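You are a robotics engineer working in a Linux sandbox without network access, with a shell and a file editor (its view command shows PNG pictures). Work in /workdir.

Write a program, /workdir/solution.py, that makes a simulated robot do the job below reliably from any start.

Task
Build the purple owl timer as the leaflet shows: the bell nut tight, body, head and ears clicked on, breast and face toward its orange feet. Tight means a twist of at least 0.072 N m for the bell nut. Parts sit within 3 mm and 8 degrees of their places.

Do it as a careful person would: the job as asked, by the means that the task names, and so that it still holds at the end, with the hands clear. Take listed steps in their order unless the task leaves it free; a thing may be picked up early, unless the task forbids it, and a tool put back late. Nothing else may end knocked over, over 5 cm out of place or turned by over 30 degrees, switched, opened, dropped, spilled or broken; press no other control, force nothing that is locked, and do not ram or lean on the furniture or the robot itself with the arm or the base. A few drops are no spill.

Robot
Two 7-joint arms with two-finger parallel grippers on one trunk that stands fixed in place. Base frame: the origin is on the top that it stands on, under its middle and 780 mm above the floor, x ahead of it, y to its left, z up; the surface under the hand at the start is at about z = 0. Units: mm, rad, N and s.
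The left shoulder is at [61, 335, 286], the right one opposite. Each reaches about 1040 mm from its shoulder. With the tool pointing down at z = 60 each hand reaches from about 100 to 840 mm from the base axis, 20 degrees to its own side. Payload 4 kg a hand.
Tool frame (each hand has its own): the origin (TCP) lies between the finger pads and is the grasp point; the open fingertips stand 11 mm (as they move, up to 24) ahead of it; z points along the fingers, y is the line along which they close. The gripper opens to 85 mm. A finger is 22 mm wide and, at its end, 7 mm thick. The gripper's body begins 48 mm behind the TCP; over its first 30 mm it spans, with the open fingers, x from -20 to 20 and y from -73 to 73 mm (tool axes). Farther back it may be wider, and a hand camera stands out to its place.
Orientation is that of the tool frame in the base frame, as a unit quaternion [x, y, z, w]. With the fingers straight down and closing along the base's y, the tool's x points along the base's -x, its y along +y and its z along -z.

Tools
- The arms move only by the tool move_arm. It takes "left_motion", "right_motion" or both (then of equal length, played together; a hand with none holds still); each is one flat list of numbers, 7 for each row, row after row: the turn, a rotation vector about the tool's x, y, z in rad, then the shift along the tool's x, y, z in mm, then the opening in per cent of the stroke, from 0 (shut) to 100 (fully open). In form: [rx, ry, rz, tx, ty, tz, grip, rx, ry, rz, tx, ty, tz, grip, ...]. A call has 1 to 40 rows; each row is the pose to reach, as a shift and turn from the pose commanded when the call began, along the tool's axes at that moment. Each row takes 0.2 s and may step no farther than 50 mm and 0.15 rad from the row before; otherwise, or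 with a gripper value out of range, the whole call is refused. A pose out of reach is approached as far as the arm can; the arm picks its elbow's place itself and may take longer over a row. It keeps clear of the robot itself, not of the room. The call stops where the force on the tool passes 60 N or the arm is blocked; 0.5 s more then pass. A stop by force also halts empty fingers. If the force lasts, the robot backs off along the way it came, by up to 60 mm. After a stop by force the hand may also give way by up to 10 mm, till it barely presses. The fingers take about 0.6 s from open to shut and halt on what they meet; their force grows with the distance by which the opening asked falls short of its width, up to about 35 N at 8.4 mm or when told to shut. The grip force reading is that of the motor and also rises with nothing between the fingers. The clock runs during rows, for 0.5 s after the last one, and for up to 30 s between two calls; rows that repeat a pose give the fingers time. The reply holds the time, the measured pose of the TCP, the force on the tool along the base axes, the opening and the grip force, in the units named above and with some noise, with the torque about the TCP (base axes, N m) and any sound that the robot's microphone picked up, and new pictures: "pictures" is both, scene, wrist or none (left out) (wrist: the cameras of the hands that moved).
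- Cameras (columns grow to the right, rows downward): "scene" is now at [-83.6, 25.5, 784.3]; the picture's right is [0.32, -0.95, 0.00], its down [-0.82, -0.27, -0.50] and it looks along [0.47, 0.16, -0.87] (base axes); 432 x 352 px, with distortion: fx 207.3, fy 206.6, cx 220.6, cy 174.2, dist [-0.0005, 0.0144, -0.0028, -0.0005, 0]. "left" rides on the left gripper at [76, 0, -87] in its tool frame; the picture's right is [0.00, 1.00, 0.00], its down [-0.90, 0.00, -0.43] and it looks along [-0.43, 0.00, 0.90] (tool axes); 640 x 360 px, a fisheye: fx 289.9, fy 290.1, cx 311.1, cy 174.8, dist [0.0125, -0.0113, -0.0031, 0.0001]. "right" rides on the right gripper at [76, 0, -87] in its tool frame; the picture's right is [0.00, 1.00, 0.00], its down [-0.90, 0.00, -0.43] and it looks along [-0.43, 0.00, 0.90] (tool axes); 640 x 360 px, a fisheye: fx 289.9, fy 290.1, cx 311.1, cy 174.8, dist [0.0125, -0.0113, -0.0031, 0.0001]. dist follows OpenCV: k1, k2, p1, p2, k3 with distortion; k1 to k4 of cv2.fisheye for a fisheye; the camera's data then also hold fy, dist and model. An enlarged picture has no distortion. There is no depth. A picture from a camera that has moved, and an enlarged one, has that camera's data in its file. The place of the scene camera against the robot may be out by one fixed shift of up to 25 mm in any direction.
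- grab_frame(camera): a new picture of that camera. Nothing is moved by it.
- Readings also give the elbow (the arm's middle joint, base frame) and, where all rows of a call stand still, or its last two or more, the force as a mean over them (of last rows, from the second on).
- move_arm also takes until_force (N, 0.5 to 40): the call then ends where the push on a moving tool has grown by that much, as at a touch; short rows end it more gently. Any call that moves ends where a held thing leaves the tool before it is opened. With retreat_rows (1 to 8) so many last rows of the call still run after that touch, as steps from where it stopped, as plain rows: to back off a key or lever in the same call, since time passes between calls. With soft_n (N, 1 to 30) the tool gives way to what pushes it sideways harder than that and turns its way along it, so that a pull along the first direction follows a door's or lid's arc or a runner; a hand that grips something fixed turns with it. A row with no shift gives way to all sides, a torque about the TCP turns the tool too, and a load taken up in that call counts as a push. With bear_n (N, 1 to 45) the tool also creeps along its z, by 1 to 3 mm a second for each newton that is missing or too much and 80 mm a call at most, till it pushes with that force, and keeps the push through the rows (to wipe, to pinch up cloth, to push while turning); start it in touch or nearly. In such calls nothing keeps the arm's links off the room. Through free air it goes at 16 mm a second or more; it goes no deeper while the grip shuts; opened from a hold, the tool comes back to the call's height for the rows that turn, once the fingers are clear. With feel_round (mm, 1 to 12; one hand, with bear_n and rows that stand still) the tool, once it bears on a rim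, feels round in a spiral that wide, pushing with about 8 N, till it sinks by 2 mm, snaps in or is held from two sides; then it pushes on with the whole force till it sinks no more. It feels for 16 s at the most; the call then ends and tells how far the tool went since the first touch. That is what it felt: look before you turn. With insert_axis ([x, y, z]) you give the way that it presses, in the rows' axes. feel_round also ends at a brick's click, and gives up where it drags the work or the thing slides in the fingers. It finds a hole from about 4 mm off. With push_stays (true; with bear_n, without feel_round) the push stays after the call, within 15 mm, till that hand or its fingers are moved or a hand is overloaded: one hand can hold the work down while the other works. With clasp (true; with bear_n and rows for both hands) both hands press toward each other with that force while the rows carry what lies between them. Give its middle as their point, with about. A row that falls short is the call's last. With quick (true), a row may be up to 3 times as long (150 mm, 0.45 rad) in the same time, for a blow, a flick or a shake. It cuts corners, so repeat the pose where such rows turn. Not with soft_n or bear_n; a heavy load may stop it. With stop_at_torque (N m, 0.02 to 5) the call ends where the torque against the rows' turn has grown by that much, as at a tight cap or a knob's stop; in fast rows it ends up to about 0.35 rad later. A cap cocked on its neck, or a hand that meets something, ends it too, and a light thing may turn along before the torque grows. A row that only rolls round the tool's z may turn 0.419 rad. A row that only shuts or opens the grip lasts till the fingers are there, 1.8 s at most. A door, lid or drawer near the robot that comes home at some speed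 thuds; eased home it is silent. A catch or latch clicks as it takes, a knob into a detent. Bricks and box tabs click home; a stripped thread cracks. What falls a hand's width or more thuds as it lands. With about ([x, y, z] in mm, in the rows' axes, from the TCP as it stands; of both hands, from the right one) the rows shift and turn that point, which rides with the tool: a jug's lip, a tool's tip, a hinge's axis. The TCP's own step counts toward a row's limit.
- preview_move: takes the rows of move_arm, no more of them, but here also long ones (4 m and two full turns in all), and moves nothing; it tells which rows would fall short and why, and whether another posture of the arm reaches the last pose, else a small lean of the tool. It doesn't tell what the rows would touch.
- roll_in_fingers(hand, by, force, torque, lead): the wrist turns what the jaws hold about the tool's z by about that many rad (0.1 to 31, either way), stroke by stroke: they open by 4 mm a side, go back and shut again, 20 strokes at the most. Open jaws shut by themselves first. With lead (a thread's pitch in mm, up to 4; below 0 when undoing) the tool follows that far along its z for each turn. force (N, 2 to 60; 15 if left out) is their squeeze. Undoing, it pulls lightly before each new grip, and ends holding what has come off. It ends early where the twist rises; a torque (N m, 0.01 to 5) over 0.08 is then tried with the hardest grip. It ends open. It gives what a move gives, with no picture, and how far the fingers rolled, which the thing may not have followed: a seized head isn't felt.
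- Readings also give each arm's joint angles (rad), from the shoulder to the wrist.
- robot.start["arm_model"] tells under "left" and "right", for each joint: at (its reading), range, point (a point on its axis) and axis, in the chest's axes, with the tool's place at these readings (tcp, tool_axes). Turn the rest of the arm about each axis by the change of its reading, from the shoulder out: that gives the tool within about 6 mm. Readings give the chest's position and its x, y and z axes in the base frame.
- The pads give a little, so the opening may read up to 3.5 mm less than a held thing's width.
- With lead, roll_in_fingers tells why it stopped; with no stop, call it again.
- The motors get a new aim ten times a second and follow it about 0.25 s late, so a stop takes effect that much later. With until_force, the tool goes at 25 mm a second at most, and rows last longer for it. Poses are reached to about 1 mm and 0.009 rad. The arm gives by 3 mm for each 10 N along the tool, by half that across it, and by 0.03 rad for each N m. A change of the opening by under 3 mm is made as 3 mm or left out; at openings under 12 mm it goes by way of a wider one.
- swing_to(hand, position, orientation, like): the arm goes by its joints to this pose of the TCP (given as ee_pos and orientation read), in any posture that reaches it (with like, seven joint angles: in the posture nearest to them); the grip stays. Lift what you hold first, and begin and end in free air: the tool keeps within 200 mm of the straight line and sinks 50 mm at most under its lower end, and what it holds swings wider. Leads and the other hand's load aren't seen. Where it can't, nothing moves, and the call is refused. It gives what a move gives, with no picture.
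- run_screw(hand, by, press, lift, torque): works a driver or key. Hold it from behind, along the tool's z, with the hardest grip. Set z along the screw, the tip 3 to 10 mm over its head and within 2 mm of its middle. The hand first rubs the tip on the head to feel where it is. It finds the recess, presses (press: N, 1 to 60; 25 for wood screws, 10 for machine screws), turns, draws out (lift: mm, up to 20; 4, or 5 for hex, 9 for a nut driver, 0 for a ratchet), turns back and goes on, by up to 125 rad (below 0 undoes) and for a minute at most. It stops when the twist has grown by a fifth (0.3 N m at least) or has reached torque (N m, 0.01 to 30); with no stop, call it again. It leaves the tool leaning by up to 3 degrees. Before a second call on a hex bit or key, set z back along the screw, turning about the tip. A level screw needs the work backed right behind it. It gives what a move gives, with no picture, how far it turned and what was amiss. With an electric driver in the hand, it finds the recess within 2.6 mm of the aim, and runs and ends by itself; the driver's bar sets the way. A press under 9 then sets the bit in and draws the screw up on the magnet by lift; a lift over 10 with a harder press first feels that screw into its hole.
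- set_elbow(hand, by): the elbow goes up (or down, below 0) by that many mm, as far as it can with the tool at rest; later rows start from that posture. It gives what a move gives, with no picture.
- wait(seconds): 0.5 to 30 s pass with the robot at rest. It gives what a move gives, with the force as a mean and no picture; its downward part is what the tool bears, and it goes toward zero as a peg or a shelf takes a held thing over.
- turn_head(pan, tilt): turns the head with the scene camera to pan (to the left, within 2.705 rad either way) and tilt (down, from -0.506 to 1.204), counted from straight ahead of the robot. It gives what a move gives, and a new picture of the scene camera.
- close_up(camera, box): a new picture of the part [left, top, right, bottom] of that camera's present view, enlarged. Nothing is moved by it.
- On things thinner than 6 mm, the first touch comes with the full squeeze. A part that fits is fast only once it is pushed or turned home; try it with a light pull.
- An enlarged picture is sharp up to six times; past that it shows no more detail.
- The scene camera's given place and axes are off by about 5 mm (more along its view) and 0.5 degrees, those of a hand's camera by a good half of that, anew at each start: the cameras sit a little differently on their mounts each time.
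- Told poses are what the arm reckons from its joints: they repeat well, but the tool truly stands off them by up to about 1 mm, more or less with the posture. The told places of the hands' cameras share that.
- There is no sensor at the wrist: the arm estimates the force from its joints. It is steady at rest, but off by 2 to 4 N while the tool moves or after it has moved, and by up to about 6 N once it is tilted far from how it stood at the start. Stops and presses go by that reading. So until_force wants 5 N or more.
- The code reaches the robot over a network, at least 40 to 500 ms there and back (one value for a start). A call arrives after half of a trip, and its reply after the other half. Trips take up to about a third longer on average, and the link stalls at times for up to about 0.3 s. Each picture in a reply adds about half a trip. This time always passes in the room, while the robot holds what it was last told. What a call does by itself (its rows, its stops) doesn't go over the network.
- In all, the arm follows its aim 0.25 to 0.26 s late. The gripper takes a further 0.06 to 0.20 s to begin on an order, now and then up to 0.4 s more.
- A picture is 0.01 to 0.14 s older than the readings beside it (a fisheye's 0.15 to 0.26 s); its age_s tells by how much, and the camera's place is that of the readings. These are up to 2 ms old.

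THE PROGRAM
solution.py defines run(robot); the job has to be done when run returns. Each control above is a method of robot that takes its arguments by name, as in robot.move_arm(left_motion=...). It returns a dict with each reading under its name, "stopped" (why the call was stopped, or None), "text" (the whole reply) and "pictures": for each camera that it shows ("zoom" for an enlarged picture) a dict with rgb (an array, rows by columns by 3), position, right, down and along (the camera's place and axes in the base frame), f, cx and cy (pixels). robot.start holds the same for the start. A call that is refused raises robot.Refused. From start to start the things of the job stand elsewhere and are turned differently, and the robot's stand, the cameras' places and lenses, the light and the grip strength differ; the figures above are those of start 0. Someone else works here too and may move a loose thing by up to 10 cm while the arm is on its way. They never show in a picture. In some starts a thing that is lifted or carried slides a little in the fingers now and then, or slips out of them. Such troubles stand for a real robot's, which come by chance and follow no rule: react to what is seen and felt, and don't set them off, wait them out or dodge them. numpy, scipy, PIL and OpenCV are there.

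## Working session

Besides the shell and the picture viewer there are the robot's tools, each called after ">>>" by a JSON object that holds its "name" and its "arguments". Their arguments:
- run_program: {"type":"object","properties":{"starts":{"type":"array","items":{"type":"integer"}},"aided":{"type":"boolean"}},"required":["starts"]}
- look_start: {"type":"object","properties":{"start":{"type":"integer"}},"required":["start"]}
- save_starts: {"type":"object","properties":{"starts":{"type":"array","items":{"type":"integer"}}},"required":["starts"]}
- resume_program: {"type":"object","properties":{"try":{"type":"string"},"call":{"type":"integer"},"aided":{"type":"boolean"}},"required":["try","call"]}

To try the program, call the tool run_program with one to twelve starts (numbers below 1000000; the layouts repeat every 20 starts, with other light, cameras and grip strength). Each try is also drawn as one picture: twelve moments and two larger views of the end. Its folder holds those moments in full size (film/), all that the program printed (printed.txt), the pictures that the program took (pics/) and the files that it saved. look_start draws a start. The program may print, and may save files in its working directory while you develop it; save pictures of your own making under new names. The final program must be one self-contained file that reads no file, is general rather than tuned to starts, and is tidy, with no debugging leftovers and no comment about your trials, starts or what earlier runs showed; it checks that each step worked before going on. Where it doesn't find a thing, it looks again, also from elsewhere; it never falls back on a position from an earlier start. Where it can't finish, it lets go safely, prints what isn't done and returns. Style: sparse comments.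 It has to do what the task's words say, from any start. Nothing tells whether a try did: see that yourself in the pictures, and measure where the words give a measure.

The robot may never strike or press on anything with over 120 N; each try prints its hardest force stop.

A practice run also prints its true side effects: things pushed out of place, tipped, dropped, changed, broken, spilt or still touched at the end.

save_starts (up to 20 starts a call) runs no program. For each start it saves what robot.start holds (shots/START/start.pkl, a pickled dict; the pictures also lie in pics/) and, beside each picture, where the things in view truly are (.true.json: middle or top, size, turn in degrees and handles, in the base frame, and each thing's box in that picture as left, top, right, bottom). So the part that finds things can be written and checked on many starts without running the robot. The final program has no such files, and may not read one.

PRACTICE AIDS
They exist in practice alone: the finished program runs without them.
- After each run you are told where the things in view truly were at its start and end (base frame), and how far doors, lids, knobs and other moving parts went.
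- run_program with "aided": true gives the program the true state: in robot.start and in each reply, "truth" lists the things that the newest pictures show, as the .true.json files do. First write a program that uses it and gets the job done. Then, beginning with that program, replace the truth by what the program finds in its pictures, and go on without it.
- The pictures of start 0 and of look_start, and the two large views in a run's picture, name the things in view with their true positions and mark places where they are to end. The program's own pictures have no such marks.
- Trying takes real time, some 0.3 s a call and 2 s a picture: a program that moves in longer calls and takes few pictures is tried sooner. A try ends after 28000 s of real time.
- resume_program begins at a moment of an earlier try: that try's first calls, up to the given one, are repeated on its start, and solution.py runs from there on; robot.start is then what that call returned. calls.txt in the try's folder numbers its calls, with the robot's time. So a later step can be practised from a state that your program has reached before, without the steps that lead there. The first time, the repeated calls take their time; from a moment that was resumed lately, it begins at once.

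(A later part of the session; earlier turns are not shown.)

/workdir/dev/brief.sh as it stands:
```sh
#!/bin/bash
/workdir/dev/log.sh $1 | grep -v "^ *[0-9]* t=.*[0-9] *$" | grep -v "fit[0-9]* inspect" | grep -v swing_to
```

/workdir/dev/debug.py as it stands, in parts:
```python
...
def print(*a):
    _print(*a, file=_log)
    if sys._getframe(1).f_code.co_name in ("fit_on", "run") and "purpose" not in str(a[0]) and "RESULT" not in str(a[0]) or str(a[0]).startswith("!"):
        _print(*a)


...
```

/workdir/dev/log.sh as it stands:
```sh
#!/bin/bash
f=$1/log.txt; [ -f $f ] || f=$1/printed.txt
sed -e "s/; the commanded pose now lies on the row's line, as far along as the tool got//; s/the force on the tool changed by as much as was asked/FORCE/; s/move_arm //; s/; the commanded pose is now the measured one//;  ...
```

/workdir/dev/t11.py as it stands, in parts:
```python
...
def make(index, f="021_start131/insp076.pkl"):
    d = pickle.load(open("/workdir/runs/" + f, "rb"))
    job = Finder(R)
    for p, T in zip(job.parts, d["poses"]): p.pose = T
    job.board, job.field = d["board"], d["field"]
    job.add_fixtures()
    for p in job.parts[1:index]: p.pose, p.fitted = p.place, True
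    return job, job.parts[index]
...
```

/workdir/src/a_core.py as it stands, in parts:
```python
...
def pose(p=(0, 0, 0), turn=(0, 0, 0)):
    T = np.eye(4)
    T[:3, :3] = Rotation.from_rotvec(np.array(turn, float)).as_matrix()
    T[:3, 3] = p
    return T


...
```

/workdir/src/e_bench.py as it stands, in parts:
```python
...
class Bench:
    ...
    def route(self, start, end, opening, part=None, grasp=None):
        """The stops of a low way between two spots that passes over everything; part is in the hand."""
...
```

View /workdir/runs/023_start219/film.png

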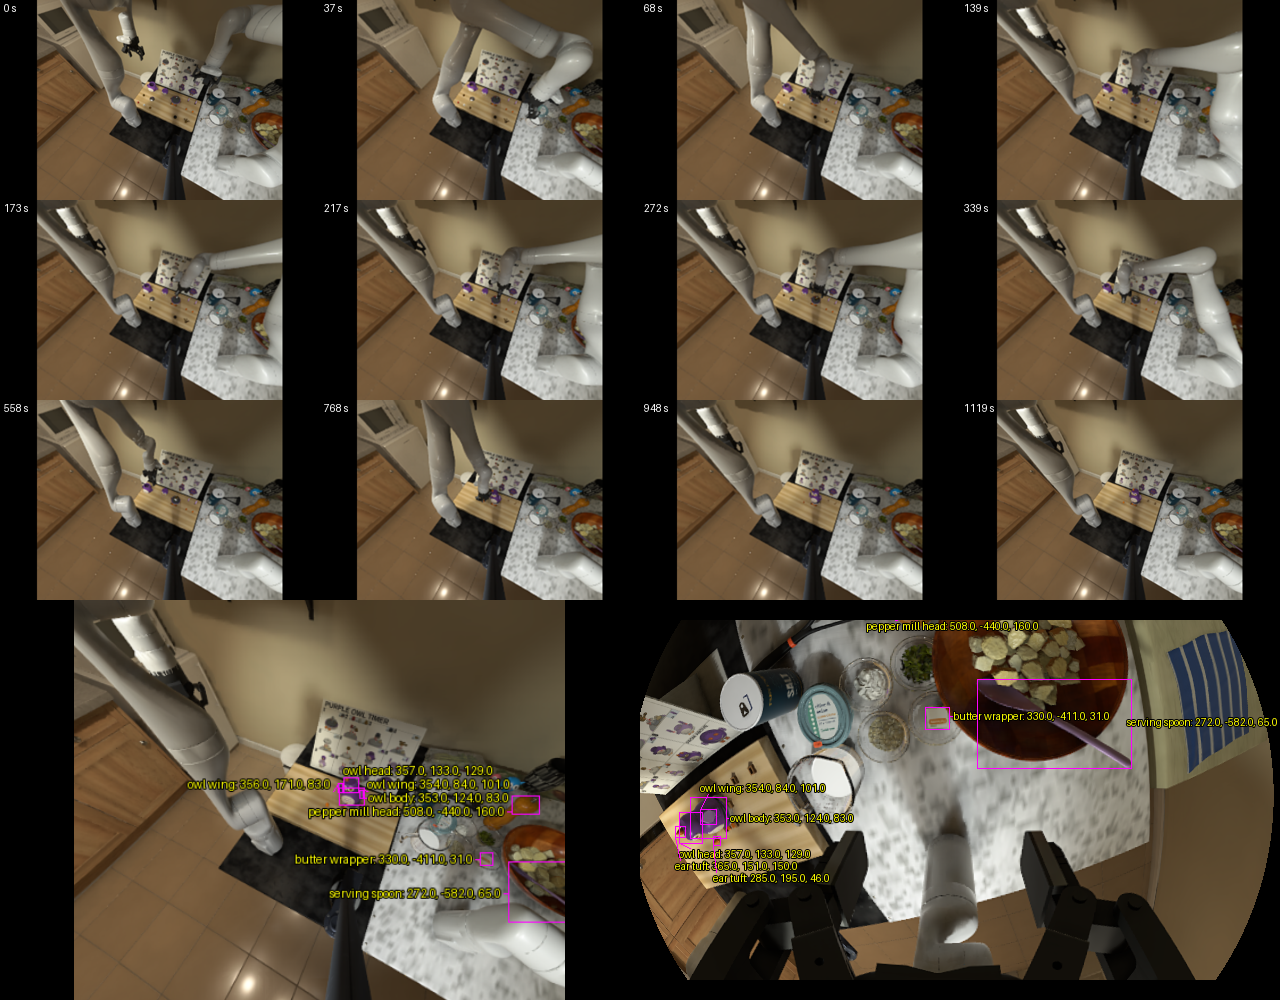

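```bash
cd /workdir && grep -E "^ +(29[6-9]|30[0-3]|31[5-9]|32[0-6]) " runs/023_start219/log.txt | cut -c1-250; sed -n '317,323p' runs/023_start219/calls.txt | cut -c1-400; echo; dev/brief.sh runs/023_start221 | awk '/plan head/{p=1} p' | cut -c1-230 | head -60
```

```text
    296 move_arm t=717.3 l [342.8, 124.5, 183.5] F [-0.8, 0.0, -0.7] w 14.1  
    297 move_arm t=718.3 l [342.8, 124.5, 183.6] F [-0.9, 0.0, -0.7] w 14.1  
    298 move_arm t=720.6 l [343.7, 124.9, 171.3] F [-1.2, -0.1, 0.0] w 14.1 {'stopped': "stopped in row 8 (left hand): the force on the tool changed by as much as was asked; the commanded pose now lies on the row's line, as far along as the tool got"
    299 move_arm t=721.8 l [344.0, 124.9, 171.1] F [-2.3, 0.8, 6.3] w 14.1  
    300 move_arm t=724.3 l [343.9, 125.6, 170.1] F [-2.0, 0.1, 0.8] w 14.1 {'stopped': "stopped in row 9 (left hand): the force on the tool changed by as much as was asked; the commanded pose now lies on the row's line, as far along as the tool got",
    301 move_arm t=725.8 l [344.4, 124.4, 169.8] F [-0.2, -1.1, -1.2] w 19.8  
    302 move_arm t=727.0 l [344.0, 124.6, 192.6] F [-0.3, -0.8, -1.1] w 19.8  
    303 move_arm t=729.3 l [344.3, 124.1, 214.6] F [-1.0, -0.3, -1.1] w 70.4  
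    315 move_arm t=751.1 l [343.8, 98.9, 182.8] F [-0.5, 0.2, -0.2] w 13.4  
    316 move_arm t=752.1 l [343.9, 98.8, 183.0] F [-0.4, 0.2, -0.2] w 13.4  
    317 move_arm t=754.7 l [343.7, 98.8, 170.6] F [-1.2, 0.0, 0.4] w 13.4 {'stopped': "stopped in row 8 (left hand): the force on the tool changed by as much as was asked; the commanded pose now lies on the row's line, as far along as the tool got"} 
    318 move_arm t=755.9 l [343.8, 98.6, 170.5] F [-2.1, 0.9, 6.1] w 13.4  
    319 move_arm t=758.5 l [344.6, 98.0, 170.6] F [-0.9, -0.5, 3.1] w 13.4 {'stopped': "stopped in row 10 (left hand): the force on the tool changed by as much as was asked; the commanded pose now lies on the row's line, as far along as the tool got"
    320 move_arm t=761.7 l [345.7, 97.1, 168.9] F [-6.6, 3.0, 36.9] w 13.4  
    321 move_arm t=762.7 l [346.0, 97.0, 169.0] F [-2.9, -0.6, 16.8] w 13.4  
    322 move_arm t=766.4 l [283.4, 196.9, 94.8] F [-1.1, 0.0, -0.9] w 13.4 {'heard': 'pop'} 
    323 move_arm t=768.0 l [285.8, 195.6, 77.3] F [-4.2, 3.7, 6.3] w 13.4  
    324 move_arm t=769.1 l [285.8, 195.8, 77.6] F [-0.6, -0.6, -0.1] w 13.4 {'stopped': "stopped in row 2 (left hand): the force on the tool changed by as much as was asked; the commanded pose now lies on the row's line, as far along as the tool got"
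    325 move_arm t=770.4 l [285.8, 195.7, 77.8] F [0.0, -0.9, -0.4] w 34.6  
    326 move_arm t=771.6 l [285.5, 195.9, 99.5] F [0.1, 0.2, -1.2] w 34.6  
317 754.7 s move_arm
318 755.9 s move_arm
319 758.5 s move_arm
320 761.7 s move_arm
321 762.7 s move_arm
322 766.4 s move_arm
323 768.0 s move_arm

[297] plan head 6.5 left [382.56 276.35  67.59  -3.15  -0.1 ] [347.35 162.72 137.59  -3.17  -0.1 ] 0 (56, (16.940756169408882), (-0.10471975511965978), 0, 4) (0.2s)
      fit056 measure 0.63 [380.4 276.2  34.9] yaw 0.1 lean 0.0 moved [-0.5 -0.2  0. ]
[300] measure head True [380.4 276.2  34.9] yaw 0.1 lean 0.0  (0.5s)
[303] pick 
[303] in_hand head gain 0 off [] thinks [380.4 275.6  34.9] yaw 0.1 lean 0.0  (0.5s)
      fit057 measure 0.55 [345.8 162.5  50.9] yaw -1.3 lean 0.0 moved [ 0.1 -0.2  0. ]
[305] measure body True [345.8 162.5  50.9] yaw -1.3 lean 0.0 
[305] in_hand head gain 0 off [] thinks [294.9 163.3 130.9] yaw -1.2 lean 0.2  (0.2s)
    308 t=737.1 l [347.6, 162.0, 138.7] F [1.3, -0.1, 1.9] w 56.0 {'stopped': "stopped in row 8 (left hand): FORCE"} 
[308] insert head left [ 0.4 -0.5  0.9] (0.3s)
    309 t=740.3 l [348.5, 162.0, 134.1] F [-1.2, 3.1, 29.3] w 56.0 {'heard': 'snap'} 
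      fit058 measure 0.65 [345.9 162.3  50.9] yaw -1.5 lean 0.0 moved [ 0.2 -0.2  0. ]
[314] measure body True [345.9 162.3  50.9] yaw -1.5 lean 0.0  (0.2s)
      fit059 sits 0.60 [346.5 162.2 106.2] yaw -1.3 lean 0.4 moved [ 0.6 -0.1  1.3]
[315] sits head True  (0.4s)
[316] plan ear 6.4 left [307.56   4.22  60.76  -3.14   0.  ] [346.3  175.82 168.76  -3.17   0.  ] 0 (13.8, (5.5), (0.0), 0, 4) (4.6s)
      fit060 measure 0.57 [305.6   5.2  34.9] yaw -0.0 lean 0.0 moved [-1.9  1.   0. ]
[319] measure ear True [305.6   5.2  34.9] yaw -0.0 lean 0.0  (0.2s)
[322] pick 
[322] in_hand ear gain 0 off [] thinks [305.6   5.2  34.9] yaw -0.0 lean 0.0  (0.2s)
      fit061 measure 0.05 [342.8 165.7 104.9] yaw -1.3 lean 0.0 moved [-3.2  3.4  0. ]
[324] measure head False [345.9 162.3 104.9] yaw -1.5 lean 0.0 
[324] in_hand ear gain 0 off [] thinks [313.7 176.7 167.8] yaw -1.5 lean 0.1  (0.3s)
Fitting the ear: the head is not where it was.
    326 t=771.7 l [287.9, 243.9, 60.8] F [0.3, 2.2, 1.1] w 13.9 {'stopped': "stopped in row 8 (left hand): FORCE"} 
[339] inspect head 0.00 [345.9 162.3 104.9] yaw -1.5 lean 0.0  (8.4s)
[339] find_owl [345.9 162.3  34.9] yaw -1.5 lean 0.0 (8.4s)
[345] inspect ear 0.62 [288.4 244.1  34.9] yaw -1.5 lean 0.0  (0.9s)
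[345] find ear True [288.4 244.1  34.9] yaw -1.5 lean 0.0  (0.9s)
[349] plan ear 7.0 right [288.36 244.06  60.76  -3.17   0.  ] [346.3  175.82 168.76  -3.17   0.  ] 0 (13.8, (5.5), (0.0), 0, 4) (5.0s)
      fit066 measure 0.64 [287.1 243.7  34.9] yaw -1.5 lean 0.0 moved [-1.2 -0.4  0. ]
[352] measure ear True [287.1 243.7  34.9] yaw -1.5 lean 0.0  (0.1s)
[355] pick 
[355] in_hand ear gain 0 off [] thinks [287.1 243.5  34.9] yaw -1.5 lean 0.0  (0.2s)
      fit067 measure 0.04 [347.8 162.4 104.9] yaw -1.6 lean 0.0 moved [1.8 0.1 0. ]
[357] measure head False [345.9 162.3 104.9] yaw -1.5 lean 0.0 
[357] in_hand ear gain 0 off [] thinks [314.  176.6 168.6] yaw -1.5 lean 0.0  (0.2s)
Fitting the ear: the head is not where it was.
[372] inspect head 0.00 [345.9 162.3 104.9] yaw -1.5 lean 0.0  (8.7s)
[372] find_owl [345.9 162.3  34.9] yaw -1.5 lean 0.0 (8.7s)
[378] inspect ear 0.58 [288.2 244.8  34.9] yaw 0.0 lean 0.0  (0.9s)
[378] find ear True [288.2 244.8  34.9] yaw 0.0 lean 0.0  (0.9s)
[379] plan ear 6.0 right [288.16 244.76  60.76  -1.26   0.  ] [346.3  175.82 168.76  -1.28   0.  ] 0 (13.8, (5.5), (0.0), 0, 4) (4.5s)
      fit072 measure 0.63 [287.8 244.1  34.9] yaw 0.0 lean 0.0 moved [-0.4 -0.6  0. ]
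[382] measure ear True [287.8 244.1  34.9] yaw 0.0 lean 0.0  (0.2s)
[385] pick 
[385] in_hand ear gain 0 off [] thinks [287.7 244.1  34.9] yaw 0.0 lean 0.0  (0.2s)
      fit073 measure 0.04 [342.9 161.3 104.9] yaw -1.6 lean 0.0 moved [-3.1 -1.   0. ]
[387] measure head False [345.9 162.3 104.9] yaw -1.5 lean 0.0 
[387] in_hand ear gain 0 off [] thinks [356.  145.5 168.6] yaw -1.5 lean 0.3  (0.2s)
[390] insert ear left [ 0.6 -0.4 -1.8] (0.3s)
Fitting the ear: it does not click.
[407] inspect head 0.00 [345.9 162.3 104.9] yaw -1.5 lean 0.0  (8.9s)
[407] find_owl [345.9 162.3  34.9] yaw -1.5 lean 0.0 (8.9s)
[413] inspect ear 0.54 [287.2 245.3  34.9] yaw -1.5 lean 0.0  (0.9s)
[413] find ear True [287.2 245.3  34.9] yaw -1.5 lean 0.0  (0.9s)
[414] plan ear 6.0 right [287.18 245.32  60.76  -1.28   0.  ] [346.3  175.82 168.76  -1.28   0.  ] 0 (13.8, (5.5), (0.0), 0, 4) (4.7s)
      fit078 measure 0.61 [287.1 244.5  34.9] yaw -1.5 lean 0.0 moved [-0.1 -0.8  0. ]
[417] measure ear True [287.1 244.5  34.9] yaw -1.5 lean 0.0  (0.1s)
[420] pick 
```

```bash
cd /workdir && dev/brief.sh runs/023_start236 | awk '/plan head/{p=1} p' | cut -c1-230 | head -70; grep -h "pop" runs/02[23]*/log.txt | cut -c1-200; grep -c snap runs/02[23]*/log.txt
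```

```text
[252] plan head 4.9 left [379.67 175.77  68.05  -3.14   0.  ] [343.4   61.54 138.05  -3.15   0.  ] 0 (56, (16.0), (0.0), 0, 4) (0.2s)
      fit049 measure 0.61 [379.3 175.6  36.2] yaw -0.2 lean 0.0 moved [-0.4 -0.1  0. ]
[255] measure head True [379.3 175.6  36.2] yaw -0.2 lean 0.0  (0.4s)
[258] pick 
[258] in_hand head gain 0 off [] thinks [379.3 175.7  36.2] yaw -0.2 lean 0.0  (0.5s)
      fit050 measure 0.64 [342.9  61.8  52.2] yaw -0.7 lean 0.0 moved [-0.5  0.3  0. ]
[260] measure body True [342.9  61.8  52.2] yaw -0.7 lean 0.0 
[260] in_hand head gain 0 off [] thinks [303.3  61.3 132. ] yaw -0.5 lean 0.1  (0.2s)
[263] insert head left [ 0.1 -0.4  0.8] (0.3s)
    264 t=678.9 l [343.7, 61.5, 133.4] F [-4.6, 6.1, 27.9] w 55.2 {'heard': 'snap'} 
      fit051 measure 0.60 [343.1  61.9  52.2] yaw -0.7 lean 0.0 moved [0.2 0.1 0. ]
[269] measure body True [343.1  61.9  52.2] yaw -0.7 lean 0.0  (0.2s)
      fit052 sits 0.52 [343.4  61.5 105.9] yaw -0.4 lean 0.3 moved [ 0.3 -0.3 -0.4]
[270] sits head True  (0.4s)
[271] plan ear 6.4 left [305.2  -95.31  62.07  -3.14   0.  ] [343.26  75.38 170.07  -3.15   0.  ] 0 (13.8, (5.5), (0.0), 0, 4) (4.4s)
      fit053 measure 0.67 [304.6 -95.2  36.2] yaw -0.0 lean 0.0 moved [-0.6  0.1  0. ]
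[274] measure ear True [304.6 -95.2  36.2] yaw -0.0 lean 0.0  (0.2s)
[277] pick 
[277] in_hand ear gain 0 off [] thinks [304.6 -94.6  36.2] yaw 0.0 lean 0.0  (0.2s)
      fit054 measure 0.44 [343.2  61.7 106.2] yaw -1.3 lean 0.0 moved [ 0.2 -0.2  0. ]
[279] measure head True [343.2  61.7 106.2] yaw -1.3 lean 0.0 
[279] in_hand ear gain 0 off [] thinks [312.   75.8 171.1] yaw -0.3 lean 0.1  (0.1s)
    282 t=710.6 l [343.3, 75.6, 175.0] F [-0.5, 0.8, 2.0] w 14.1 {'stopped': "stopped in row 6 (left hand): FORCE"} 
    283 t=711.9 l [343.4, 75.3, 175.1] F [-0.5, 1.2, 1.8] w 14.1 {'stopped': "stopped in row 3 (left hand): FORCE"} 
    286 t=716.6 l [341.9, 74.9, 170.6] F [-2.5, 0.6, 1.6] w 14.1 {'stopped': "stopped in row 8 (left hand): FORCE"} 
[287] insert ear left [ 0.4 -0.4  1.3] (0.2s)
    288 t=720.6 l [341.4, 75.8, 168.3] F [-4.5, 3.6, 3.2] w 14.1 {'stopped': "stopped in row 10 (left hand): FORCE", 'heard': 'snap'} 
      fit055 measure 0.52 [343.3  62.6 106.2] yaw -1.1 lean 0.0 moved [0.  0.9 0. ]
[292] measure head True [343.3  62.6 106.2] yaw -1.1 lean 0.0  (0.2s)
      fit056 sits 0.67 [342.   76.  146.5] yaw -1.1 lean 0.4 moved [-1.5 -0.1  2.3]
[293] sits ear True  (0.4s)
[294] plan ear 6.1 left [305.39 -43.25  62.07  -3.98   0.  ] [343.    49.08 170.07  -4.     0.  ] 0 (13.8, (5.5), (0.0), 0, 4) (4.8s)
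      fit057 measure 0.63 [304.3 -43.2  36.2] yaw -0.0 lean 0.0 moved [-1.   0.1  0. ]
[297] measure ear True [304.3 -43.2  36.2] yaw -0.0 lean 0.0  (0.1s)
[300] pick 
[300] in_hand ear gain 0 off [] thinks [304.2 -43.3  36.2] yaw -0.0 lean 0.0  (0.2s)
      fit058 measure 0.42 [342.5  62.6 106.2] yaw -0.9 lean 0.0 moved [-0.8  0.   0. ]
[302] measure head True [342.5  62.6 106.2] yaw -0.9 lean 0.0 
[302] in_hand ear gain 0 off [] thinks [322.   73.5 170.5] yaw -1.4 lean 0.3  (0.2s)
    305 t=750.9 l [341.9, 50.0, 175.8] F [-1.1, 2.1, 0.8] w 13.6 {'stopped': "stopped in row 6 (left hand): FORCE"} 
    306 t=752.3 l [342.0, 49.7, 175.6] F [0.5, 0.7, 0.1] w 13.6 {'stopped': "stopped in row 4 (left hand): FORCE"} 
    309 t=756.5 l [340.8, 51.1, 176.0] F [-1.7, -1.1, 1.9] w 13.6 {'stopped': "stopped in row 6 (left hand): FORCE"} 
    310 t=757.8 l [340.8, 51.1, 176.0] F [-1.9, -0.1, 1.6] w 13.6 {'stopped': "stopped in row 3 (left hand): FORCE"} 
    313 t=762.6 l [343.5, 49.5, 170.9] F [-1.2, 2.7, 1.1] w 13.6 {'stopped': "stopped in row 8 (left hand): FORCE"} 
[314] insert ear left [1.1 0.5 1.3] (0.3s)
    315 t=766.8 l [344.2, 49.3, 168.3] F [-0.2, 0.5, 0.3] w 13.6 {'stopped': "stopped in row 11 (left hand): FORCE", 'heard': 'snap'} 
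      fit059 measure 0.46 [342.8  62.5 106.2] yaw -0.8 lean 0.0 moved [ 0.4 -0.1  0. ]
[319] measure head True [342.8  62.5 106.2] yaw -0.8 lean 0.0  (0.2s)
      fit060 sits 0.70 [344.4  49.1 144.2] yaw -0.8 lean 0.3 moved [ 1.8  0.1 -0.1]
[320] sits ear True  (0.4s)
The owl timer is built.
cpu 134.225018564
    319 move_arm t=758.5 l [344.6, 98.0, 170.6] F [-0.9, -0.5, 3.1] w 13.4 {'stopped': "stopped in row 10 (left hand): the force on the tool changed by as much as was asked; the commanded pose now lie
    322 move_arm t=766.4 l [283.4, 196.9, 94.8] F [-1.1, 0.0, -0.9] w 13.4 {'heard': 'pop'} 
runs/022_start200/log.txt:4
runs/022_start202/log.txt:4
runs/022_start204/log.txt:4
runs/022_start206/log.txt:4
runs/022_start208/log.txt:4
runs/022_start211/log.txt:4
runs/022_start213/log.txt:4
runs/022_start215/log.txt:4
runs/022_start217/log.txt:0
runs/022_start219/log.txt:0
runs/023_start217/log.txt:4
runs/023_start219/log.txt:4
runs/023_start221/log.txt:2
runs/023_start223/log.txt:4
runs/023_start225/log.txt:4
runs/023_start227/log.txt:4
runs/023_start229/log.txt:4
runs/023_start230/log.txt:4
runs/023_start232/log.txt:4
runs/023_start234/log.txt:4
runs/023_start236/log.txt:4
runs/023_start238/log.txt:4
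```

```bash
cd /workdir && grep -E "^ +(30[6-9]|31[0-9]|32[0-6]) " runs/023_start221/log.txt | cut -c1-250; ls runs/023_start221/film | head -20; ls runs/023_start221/pics | tail -60 | head -30; cat dev/mont.py
```

```text
    306 move_arm t=733.9 l [347.2, 162.5, 151.8] F [0.8, 1.1, -0.6] w 56.0  
    307 move_arm t=734.9 l [347.1, 162.5, 151.6] F [0.8, 1.1, -0.6] w 56.0  
    308 move_arm t=737.1 l [347.6, 162.0, 138.7] F [1.3, -0.1, 1.9] w 56.0 {'stopped': "stopped in row 8 (left hand): the force on the tool changed by as much as was asked; the commanded pose now lies on the row's line, as far along as the tool got"}
    309 move_arm t=740.3 l [348.5, 162.0, 134.1] F [-1.2, 3.1, 29.3] w 56.0 {'heard': 'snap'} 
    310 move_arm t=741.2 l [348.4, 162.1, 134.1] F [1.6, 1.3, 13.3] w 56.0  
    311 move_arm t=742.8 l [347.6, 161.8, 129.3] F [0.9, 1.6, 0.1] w 62.1  
    312 move_arm t=744.4 l [347.8, 162.3, 168.2] F [3.6, 1.4, -0.7] w 62.1  
    313 move_arm t=746.2 l [347.5, 161.8, 189.9] F [1.5, -1.5, -1.2] w 69.9  
    317 move_arm t=754.3 l [307.2, 3.9, 135.0] F [-0.9, -0.7, -0.2] w 28.1  
    318 move_arm t=756.5 l [307.9, 4.2, 100.4] F [2.1, -0.5, 1.8] w 28.1  
    320 move_arm t=757.5 l [305.9, 5.4, 86.7] F [0.8, 0.6, 0.8] w 28.1  
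    321 move_arm t=759.5 l [305.7, 5.0, 60.8] F [0.9, -1.9, 1.9] w 28.1  
    322 move_arm t=761.0 l [305.7, 5.2, 61.0] F [0.4, -1.5, 1.1] w 13.9  
    323 move_arm t=765.6 l [313.8, 176.7, 193.9] F [0.5, -0.1, -0.1] w 13.9  
    325 move_arm t=769.5 l [286.1, 244.0, 74.9] F [2.0, -1.0, -1.4] w 13.9  
    326 move_arm t=771.7 l [287.9, 243.9, 60.8] F [0.3, 2.2, 1.1] w 13.9 {'stopped': "stopped in row 8 (left hand): the force on the tool changed by as much as was asked; the commanded pose now lies on the row's line, as far along as the tool got"} 
00_0s.png
01_34s.png
02_108s.png
03_141s.png
04_184s.png
05_232s.png
06_326s.png
07_407s.png
08_616s.png
09_759s.png
10_1043s.png
11_1169s.png
376_zoom.json
376_zoom.png
379_zoom.json
379_zoom.png
383_zoom.json
383_zoom.png
386_zoom.json
386_zoom.png
393_zoom.json
393_zoom.png
398_zoom.json
398_zoom.png
411_zoom.json
411_zoom.png
414_zoom.json
414_zoom.png
417_zoom.json
417_zoom.png
420_zoom.json
420_zoom.png
425_zoom.json
425_zoom.png
430_zoom.json
430_zoom.png
448_zoom.json
448_zoom.png
451_zoom.json
451_zoom.png
454_zoom.json
454_zoom.png
import sys
from PIL import Image, ImageDraw
out, cols, size = sys.argv[1], int(sys.argv[2]), int(sys.argv[3])
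fs = sys.argv[4:]
ims=[Image.open(f).convert('RGB') for f in fs]
h=max(int(i.height*size/i.width) for i in ims)
W = Image.new('RGB', (size*cols, h*((len(fs)+cols-1)//cols)))
for k, (f,im) in enumerate(zip(fs,ims)):
    im = im.resize((size, int(im.height*size/im.width)), Image.LANCZOS)
    ImageDraw.Draw(im).text((3, 3), '/'.join(f.split('/')[-3:]).replace('runs/','').replace('pics/','')[:-4], fill='yellow')
    W.paste(im, (size*(k % cols), h*(k//cols)))
W.save(out)
```

```bash
cd /workdir && ls runs/023_start221/pics | grep png | tr '\n' ' '; r=runs/023_start221; python dev/mont.py /tmp/m.png 4 400 $r/fit057.jpg $r/fit058.jpg $r/fit059.jpg $r/fit060.jpg $r/fit061.jpg $r/film/08_616s.png $r/film/09_759s.png $r/film/10_1043s.png
```

```text
000_left.png 000_right.png 000_scene.png 011_zoom.png 015_zoom.png 018_zoom.png 022_zoom.png 025_zoom.png 028_zoom.png 032_zoom.png 035_zoom.png 040_zoom.png 045_zoom.png 048_zoom.png 059_zoom.png 064_zoom.png 074_zoom.png 078_zoom.png 086_zoom.png 089_zoom.png 093_zoom.png 096_zoom.png 099_zoom.png 109_zoom.png 115_zoom.png 122_zoom.png 123_zoom.png 128_zoom.png 134_zoom.png 142_zoom.png 143_zoom.png 148_zoom.png 154_zoom.png 167_zoom.png 168_zoom.png 172_zoom.png 178_zoom.png 185_zoom.png 186_zoom.png 191_zoom.png 196_zoom.png 204_zoom.png 205_zoom.png 209_zoom.png 214_zoom.png 222_zoom.png 223_zoom.png 231_zoom.png 236_zoom.png 259_zoom.png 260_zoom.png 264_zoom.png 267_zoom.png 271_zoom.png 274_zoom.png 279_zoom.png 290_zoom.png 291_zoom.png 294_zoom.png 299_zoom.png 306_zoom.png 307_zoom.png 311_zoom.png 317_zoom.png 324_zoom.png 325_zoom.png 328_zoom.png 331_zoom.png 334_zoom.png 339_zoom.png 344_zoom.png 353_zoom.png 354_zoom.png 358_zoom.png 364_zoom.png 376_zoom.png 379_zoom.png 383_zoom.png 386_zoom.png 393_zoom.png 398_zoom.png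 411_zoom.png 414_zoom.png 417_zoom.png 420_zoom.png 425_zoom.png 430_zoom.png 448_zoom.png 451_zoom.png 454_zoom.png 457_zoom.png 461_zoom.png 466_zoom.png 484_zoom.png 487_zoom.png 490_zoom.png 493_zoom.png 498_zoom.png 503_zoom.png 520_zoom.png 524_zoom.png 527_zoom.png 530_zoom.png 534_zoom.png 539_zoom.png 
```

View /tmp/m.png

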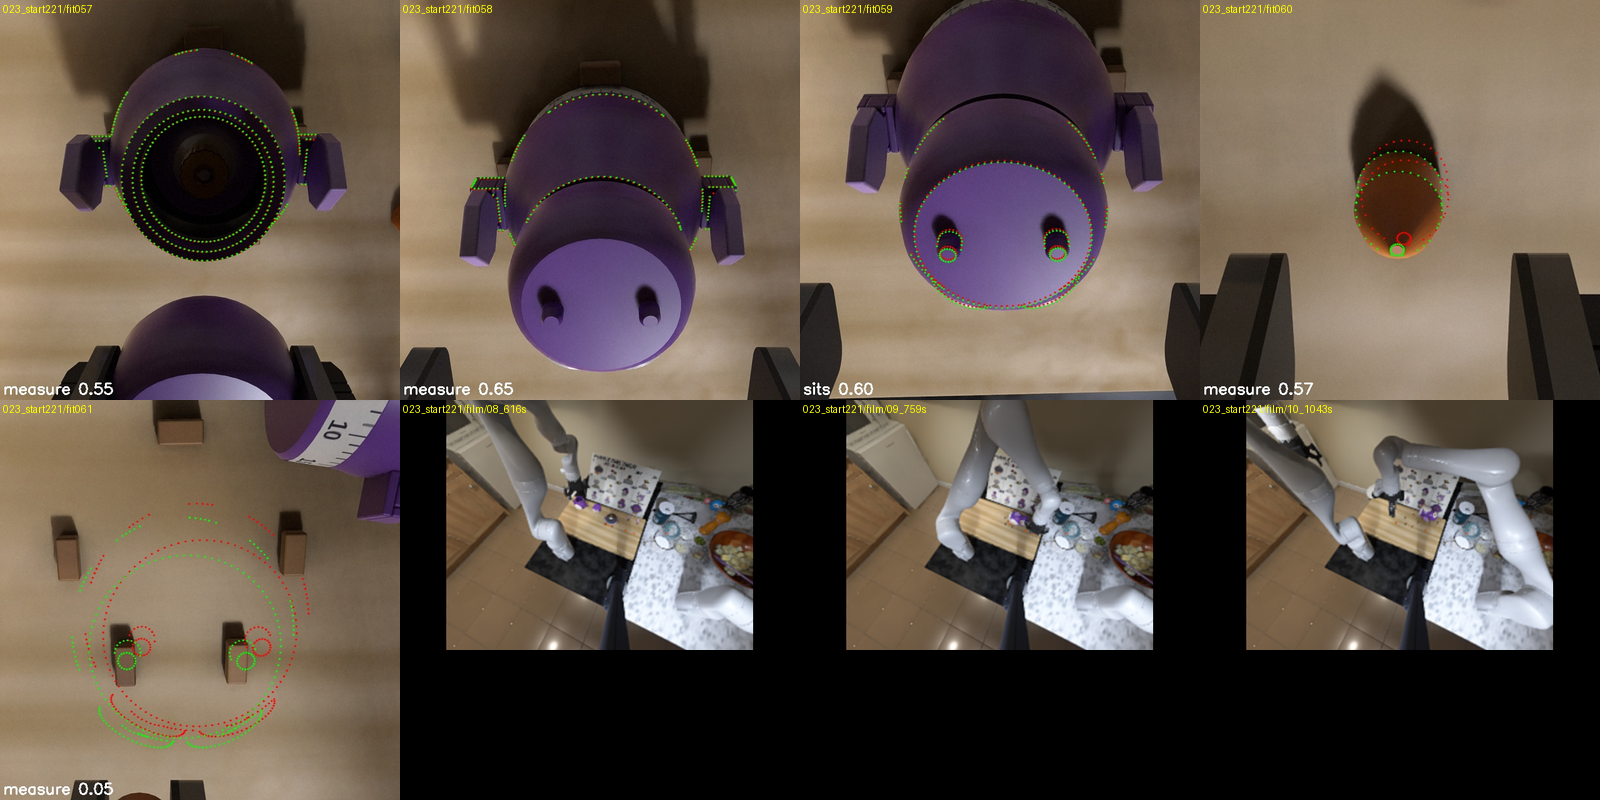

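```bash
cd /workdir && ls runs/023_start221 | grep -v -E "^(cam|fit|insp)" ; cat dev/load.py; cat dev/t12.py; grep -n -A16 take_stock runs/023_start221/log.txt | cut -c1-150
```

```text
calls.txt
film
film.png
log.txt
pics
printed.txt
solution.py
import pickle,glob,time,sys,re,os
exec(''.join(open(f).read() for f in sorted(glob.glob('/workdir/src/[a-g]_*.py'))))
np.set_printoptions(precision=2, suppress=True, linewidth=170)
NAMES = {"base": "timer base", "bridge": "gear bridge", "bell": "timer bell", "body": "owl body", "head": "owl head", "wing": "owl wing", "ear": "ear tuft"}
def inspections(run):
    """(call, name, log line, saved state) of each inspect"""
    for f in sorted(glob.glob(run+'/insp*.pkl')):
        yield f,pickle.load(open(f,'rb'))
def zooms(run):
    cams=sorted(glob.glob(run+'/cam*.pkl')); pics=sorted(glob.glob(run+'/pics/*_zoom.png'))
    return {int(c[-7:-4]):(c,p) for c,p in zip(cams,pics)}
exec(open("/workdir/dev/t11.py").read().split("if __name__")[0])
img = np.full((700, 1500, 3), 255, np.uint8)
top = lambda p: np.c_[(420 - p[:, 1]) * 1.3, (520 - p[:, 0]) * 1.3].astype(np.int32)
for index in range(1, 14):
    job, part = make(index)
    job.parts[1].pose = job.parts[1].pose if index > 1 else pose((195.5, 276.6, job.board))
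    if part.flat and part.pose[:3, 0] @ part.place[:3, 0] < 0: part.pose = part.pose @ HALF_TURN
    plan = job.plans(part, [part.place], part.drops, job.hands, job.hand)[0]
    grasp = inv(tool_at(plan.pick)) @ part.pose
    t0 = time.process_time()
    way = np.array([plan.pick, *job.route(plan.pick, above(plan.put, 30), plan.grip.width, part, grasp)])
    print(part.name, len(way), len(path(way[0], way[1:], 22, 0.13)), round(time.process_time() - t0, 2))
    c = cv2.applyColorMap(np.uint8([[index * 19]]), cv2.COLORMAP_JET)[0, 0].tolist()
    cv2.polylines(img, [top(way)], False, c, 2)
    side = np.c_[780 + 1.8 * np.r_[0, np.cumsum(norm(np.diff(way[:, :2], axis=0), axis=1))], 650 - 3 * (way[:, 2] - way[0, 2]) - index].astype(np.int32)
    cv2.polylines(img, [side], False, c, 2); cv2.putText(img, part.name, (20, 480 + 15 * index), 0, 0.5, c)
    if index == 1:
        for u, v in top(job.obstacles(None)): img[v, u] = 0
cv2.imwrite("/tmp/m.png", img)
23:[40] take_stock 
24-      base [346.  162.2  34.9] yaw 0.4 lean 0.0
25-      white gear [196.8 378.   34.9] yaw -0.0 lean 0.0
26-      red gear [196.6 433.   34.9] yaw -0.0 lean 0.0
27-      gold gear [197.  322.9  34.9] yaw -0.0 lean 0.0
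28-      spring barrel [207.2 111.5  34.9] yaw -0.0 lean 0.0
29-      bridge [207.1  26.3  34.9] yaw 0.4 lean 0.0
30-      bell [277.4 347.6  34.9] yaw -0.0 lean 0.0
31-      bell nut [277.2 428.2  34.9] yaw -0.0 lean 0.0
32-      body [377.  397.2  34.9] yaw 0.1 lean 0.0
33-      wing [387.5  66.8  34.9] yaw 179.7 lean 0.0
34-      wing [387.4   6.7  34.9] yaw -180.0 lean 0.0
35-      head [382.  276.3  34.9] yaw -0.1 lean 0.0
36-      ear [307.6   4.2  34.9] yaw -0.0 lean 0.0
37-      ear [307.8  56.8  34.9] yaw -0.0 lean 0.0 (74.0s)
38-    41 move_arm t=101.2 l [345.1, 163.9, 280.3] F [-1.2, -0.7, 0.3] w 85.3  
39-    42 move_arm t=104.4 l [260.4, 670.6, 329.0] F [1.5, -2.0, 0.1] w 85.3  
```

```bash
cd /workdir && cat dev/t11.py | head -50; cat > /tmp/t13.py <<'E'
exec(open("/workdir/dev/t11.py").read().split("if __name__")[0])
job, part = make(12)
P = job.parts
b = pose((345.9,162.3,34.9), np.radians(-1.5)*Z)
P[0].pose = b; job.board = 34.9
for p in P[1:12]:
    p.pose = p.place; p.fitted = True
P[12].pose = pose((307.6,4.2,34.9)); P[13].pose = pose((307.8,56.8,34.9))
job.field = np.array([[196.,4.],[387.,433.]])
print([ (p.name,p.fitted) for p in P])
start = np.array([347.5,161.8,189.9,-3.17,-0.1]); end = np.array([307.56,4.22,100.4,-3.14,0])
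for s in job.route(start,end,70): print(s)
E
python /tmp/t13.py
```

```text
exec(open("/workdir/dev/load.py").read())
from multiprocessing import Pool
class R: start = pickle.load(open(sorted(glob.glob("/workdir/shots/*/start.pkl"))[0], "rb"))
def make(index, f="021_start131/insp076.pkl"):
    d = pickle.load(open("/workdir/runs/" + f, "rb"))
    job = Finder(R)
    for p, T in zip(job.parts, d["poses"]): p.pose = T
    job.board, job.field = d["board"], d["field"]
    job.add_fixtures()
    for p in job.parts[1:index]: p.pose, p.fitted = p.place, True
    return job, job.parts[index]
def solve(job, part, attempt=0):
    if lean_of(part.pose) < 0.3 or part.flat:
        pl = job.plans(part, [part.place], part.drops, job.hands, job.hand)
        if pl: return "D"
    for k, (poses, drops) in enumerate(Job.stages(job, part, attempt)):
        for place in job.free_places(part):
            pl = job.plans(part, [pose(place) @ T for T in poses], drops, job.hands, job.hand)
            if pl: return f"{np.degrees(lean_of(poses[0])):.0f}({pl[0].cost:.0f},{pl[0].drop}) "
    return "- "
def lying(case):
    index, lean = case
    job, part = make(index); t0 = time.process_time()
    place = next(job.free_places(part)); out = ""
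    for yaw in np.radians([0, 100, 230]):
        part.pose = pose(place) @ part.resting(yaw, np.radians(lean), 0)
        out += solve(job, part)
    return f"{part.name} lean {lean} at {place[:2].round()}: {out} {time.process_time() - t0:.0f}s"
def near(index):
    job, part = make(index); t0 = time.process_time(); out = ""
    for a in np.radians([25, 65, 115, 225, 315]):
        r = 39.5 + (8.5 if part.name == "bridge" else 4 if part.flat else part.radius)
        part.pose = job.base.pose @ pose(turn=a * Z) @ pose(r * X, np.pi / 2 * Z * part.flat)
        out += solve(job, part)
    return f"{part.name} near base: {out} {time.process_time() - t0:.0f}s"
if __name__ == "__main__":
    with Pool(2) as pool:
        for l in pool.imap(lying, [(2, 98), (3, 109), (3, 180), (4, 95), (4, 180), (5, 180), (6, 180), (7, 90), (7, 180), (8, 109), (8, 180), (9, 90), (11, 94), (11, 170), (12, 90)]): print(l, flush=True)
        for l in pool.imap(near, [2, 4, 5, 6, 7, 9, 11, 12]): print(l, flush=True)
[('base', True), ('white gear', True), ('red gear', True), ('gold gear', True), ('spring barrel', True), ('bridge', True), ('bell', True), ('bell nut', True), ('body', True), ('wing', True), ('wing', True), ('head', True), ('ear', False), ('ear', False)]
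[347.5  161.8  189.9   -3.17  -0.1 ]
[344.17 148.67 175.11  -3.17  -0.09]
[340.84 135.54 175.11  -3.17  -0.08]
[327.53  83.01 174.78  -3.16  -0.05]
[324.2   69.88 162.7   -3.15  -0.04]
[320.87  56.75 136.8   -3.15  -0.03]
[317.54  43.62 135.15  -3.15  -0.03]
[307.56   4.22 135.15  -3.14   0.  ]
[307.56   4.22 100.4   -3.14   0.  ]
```

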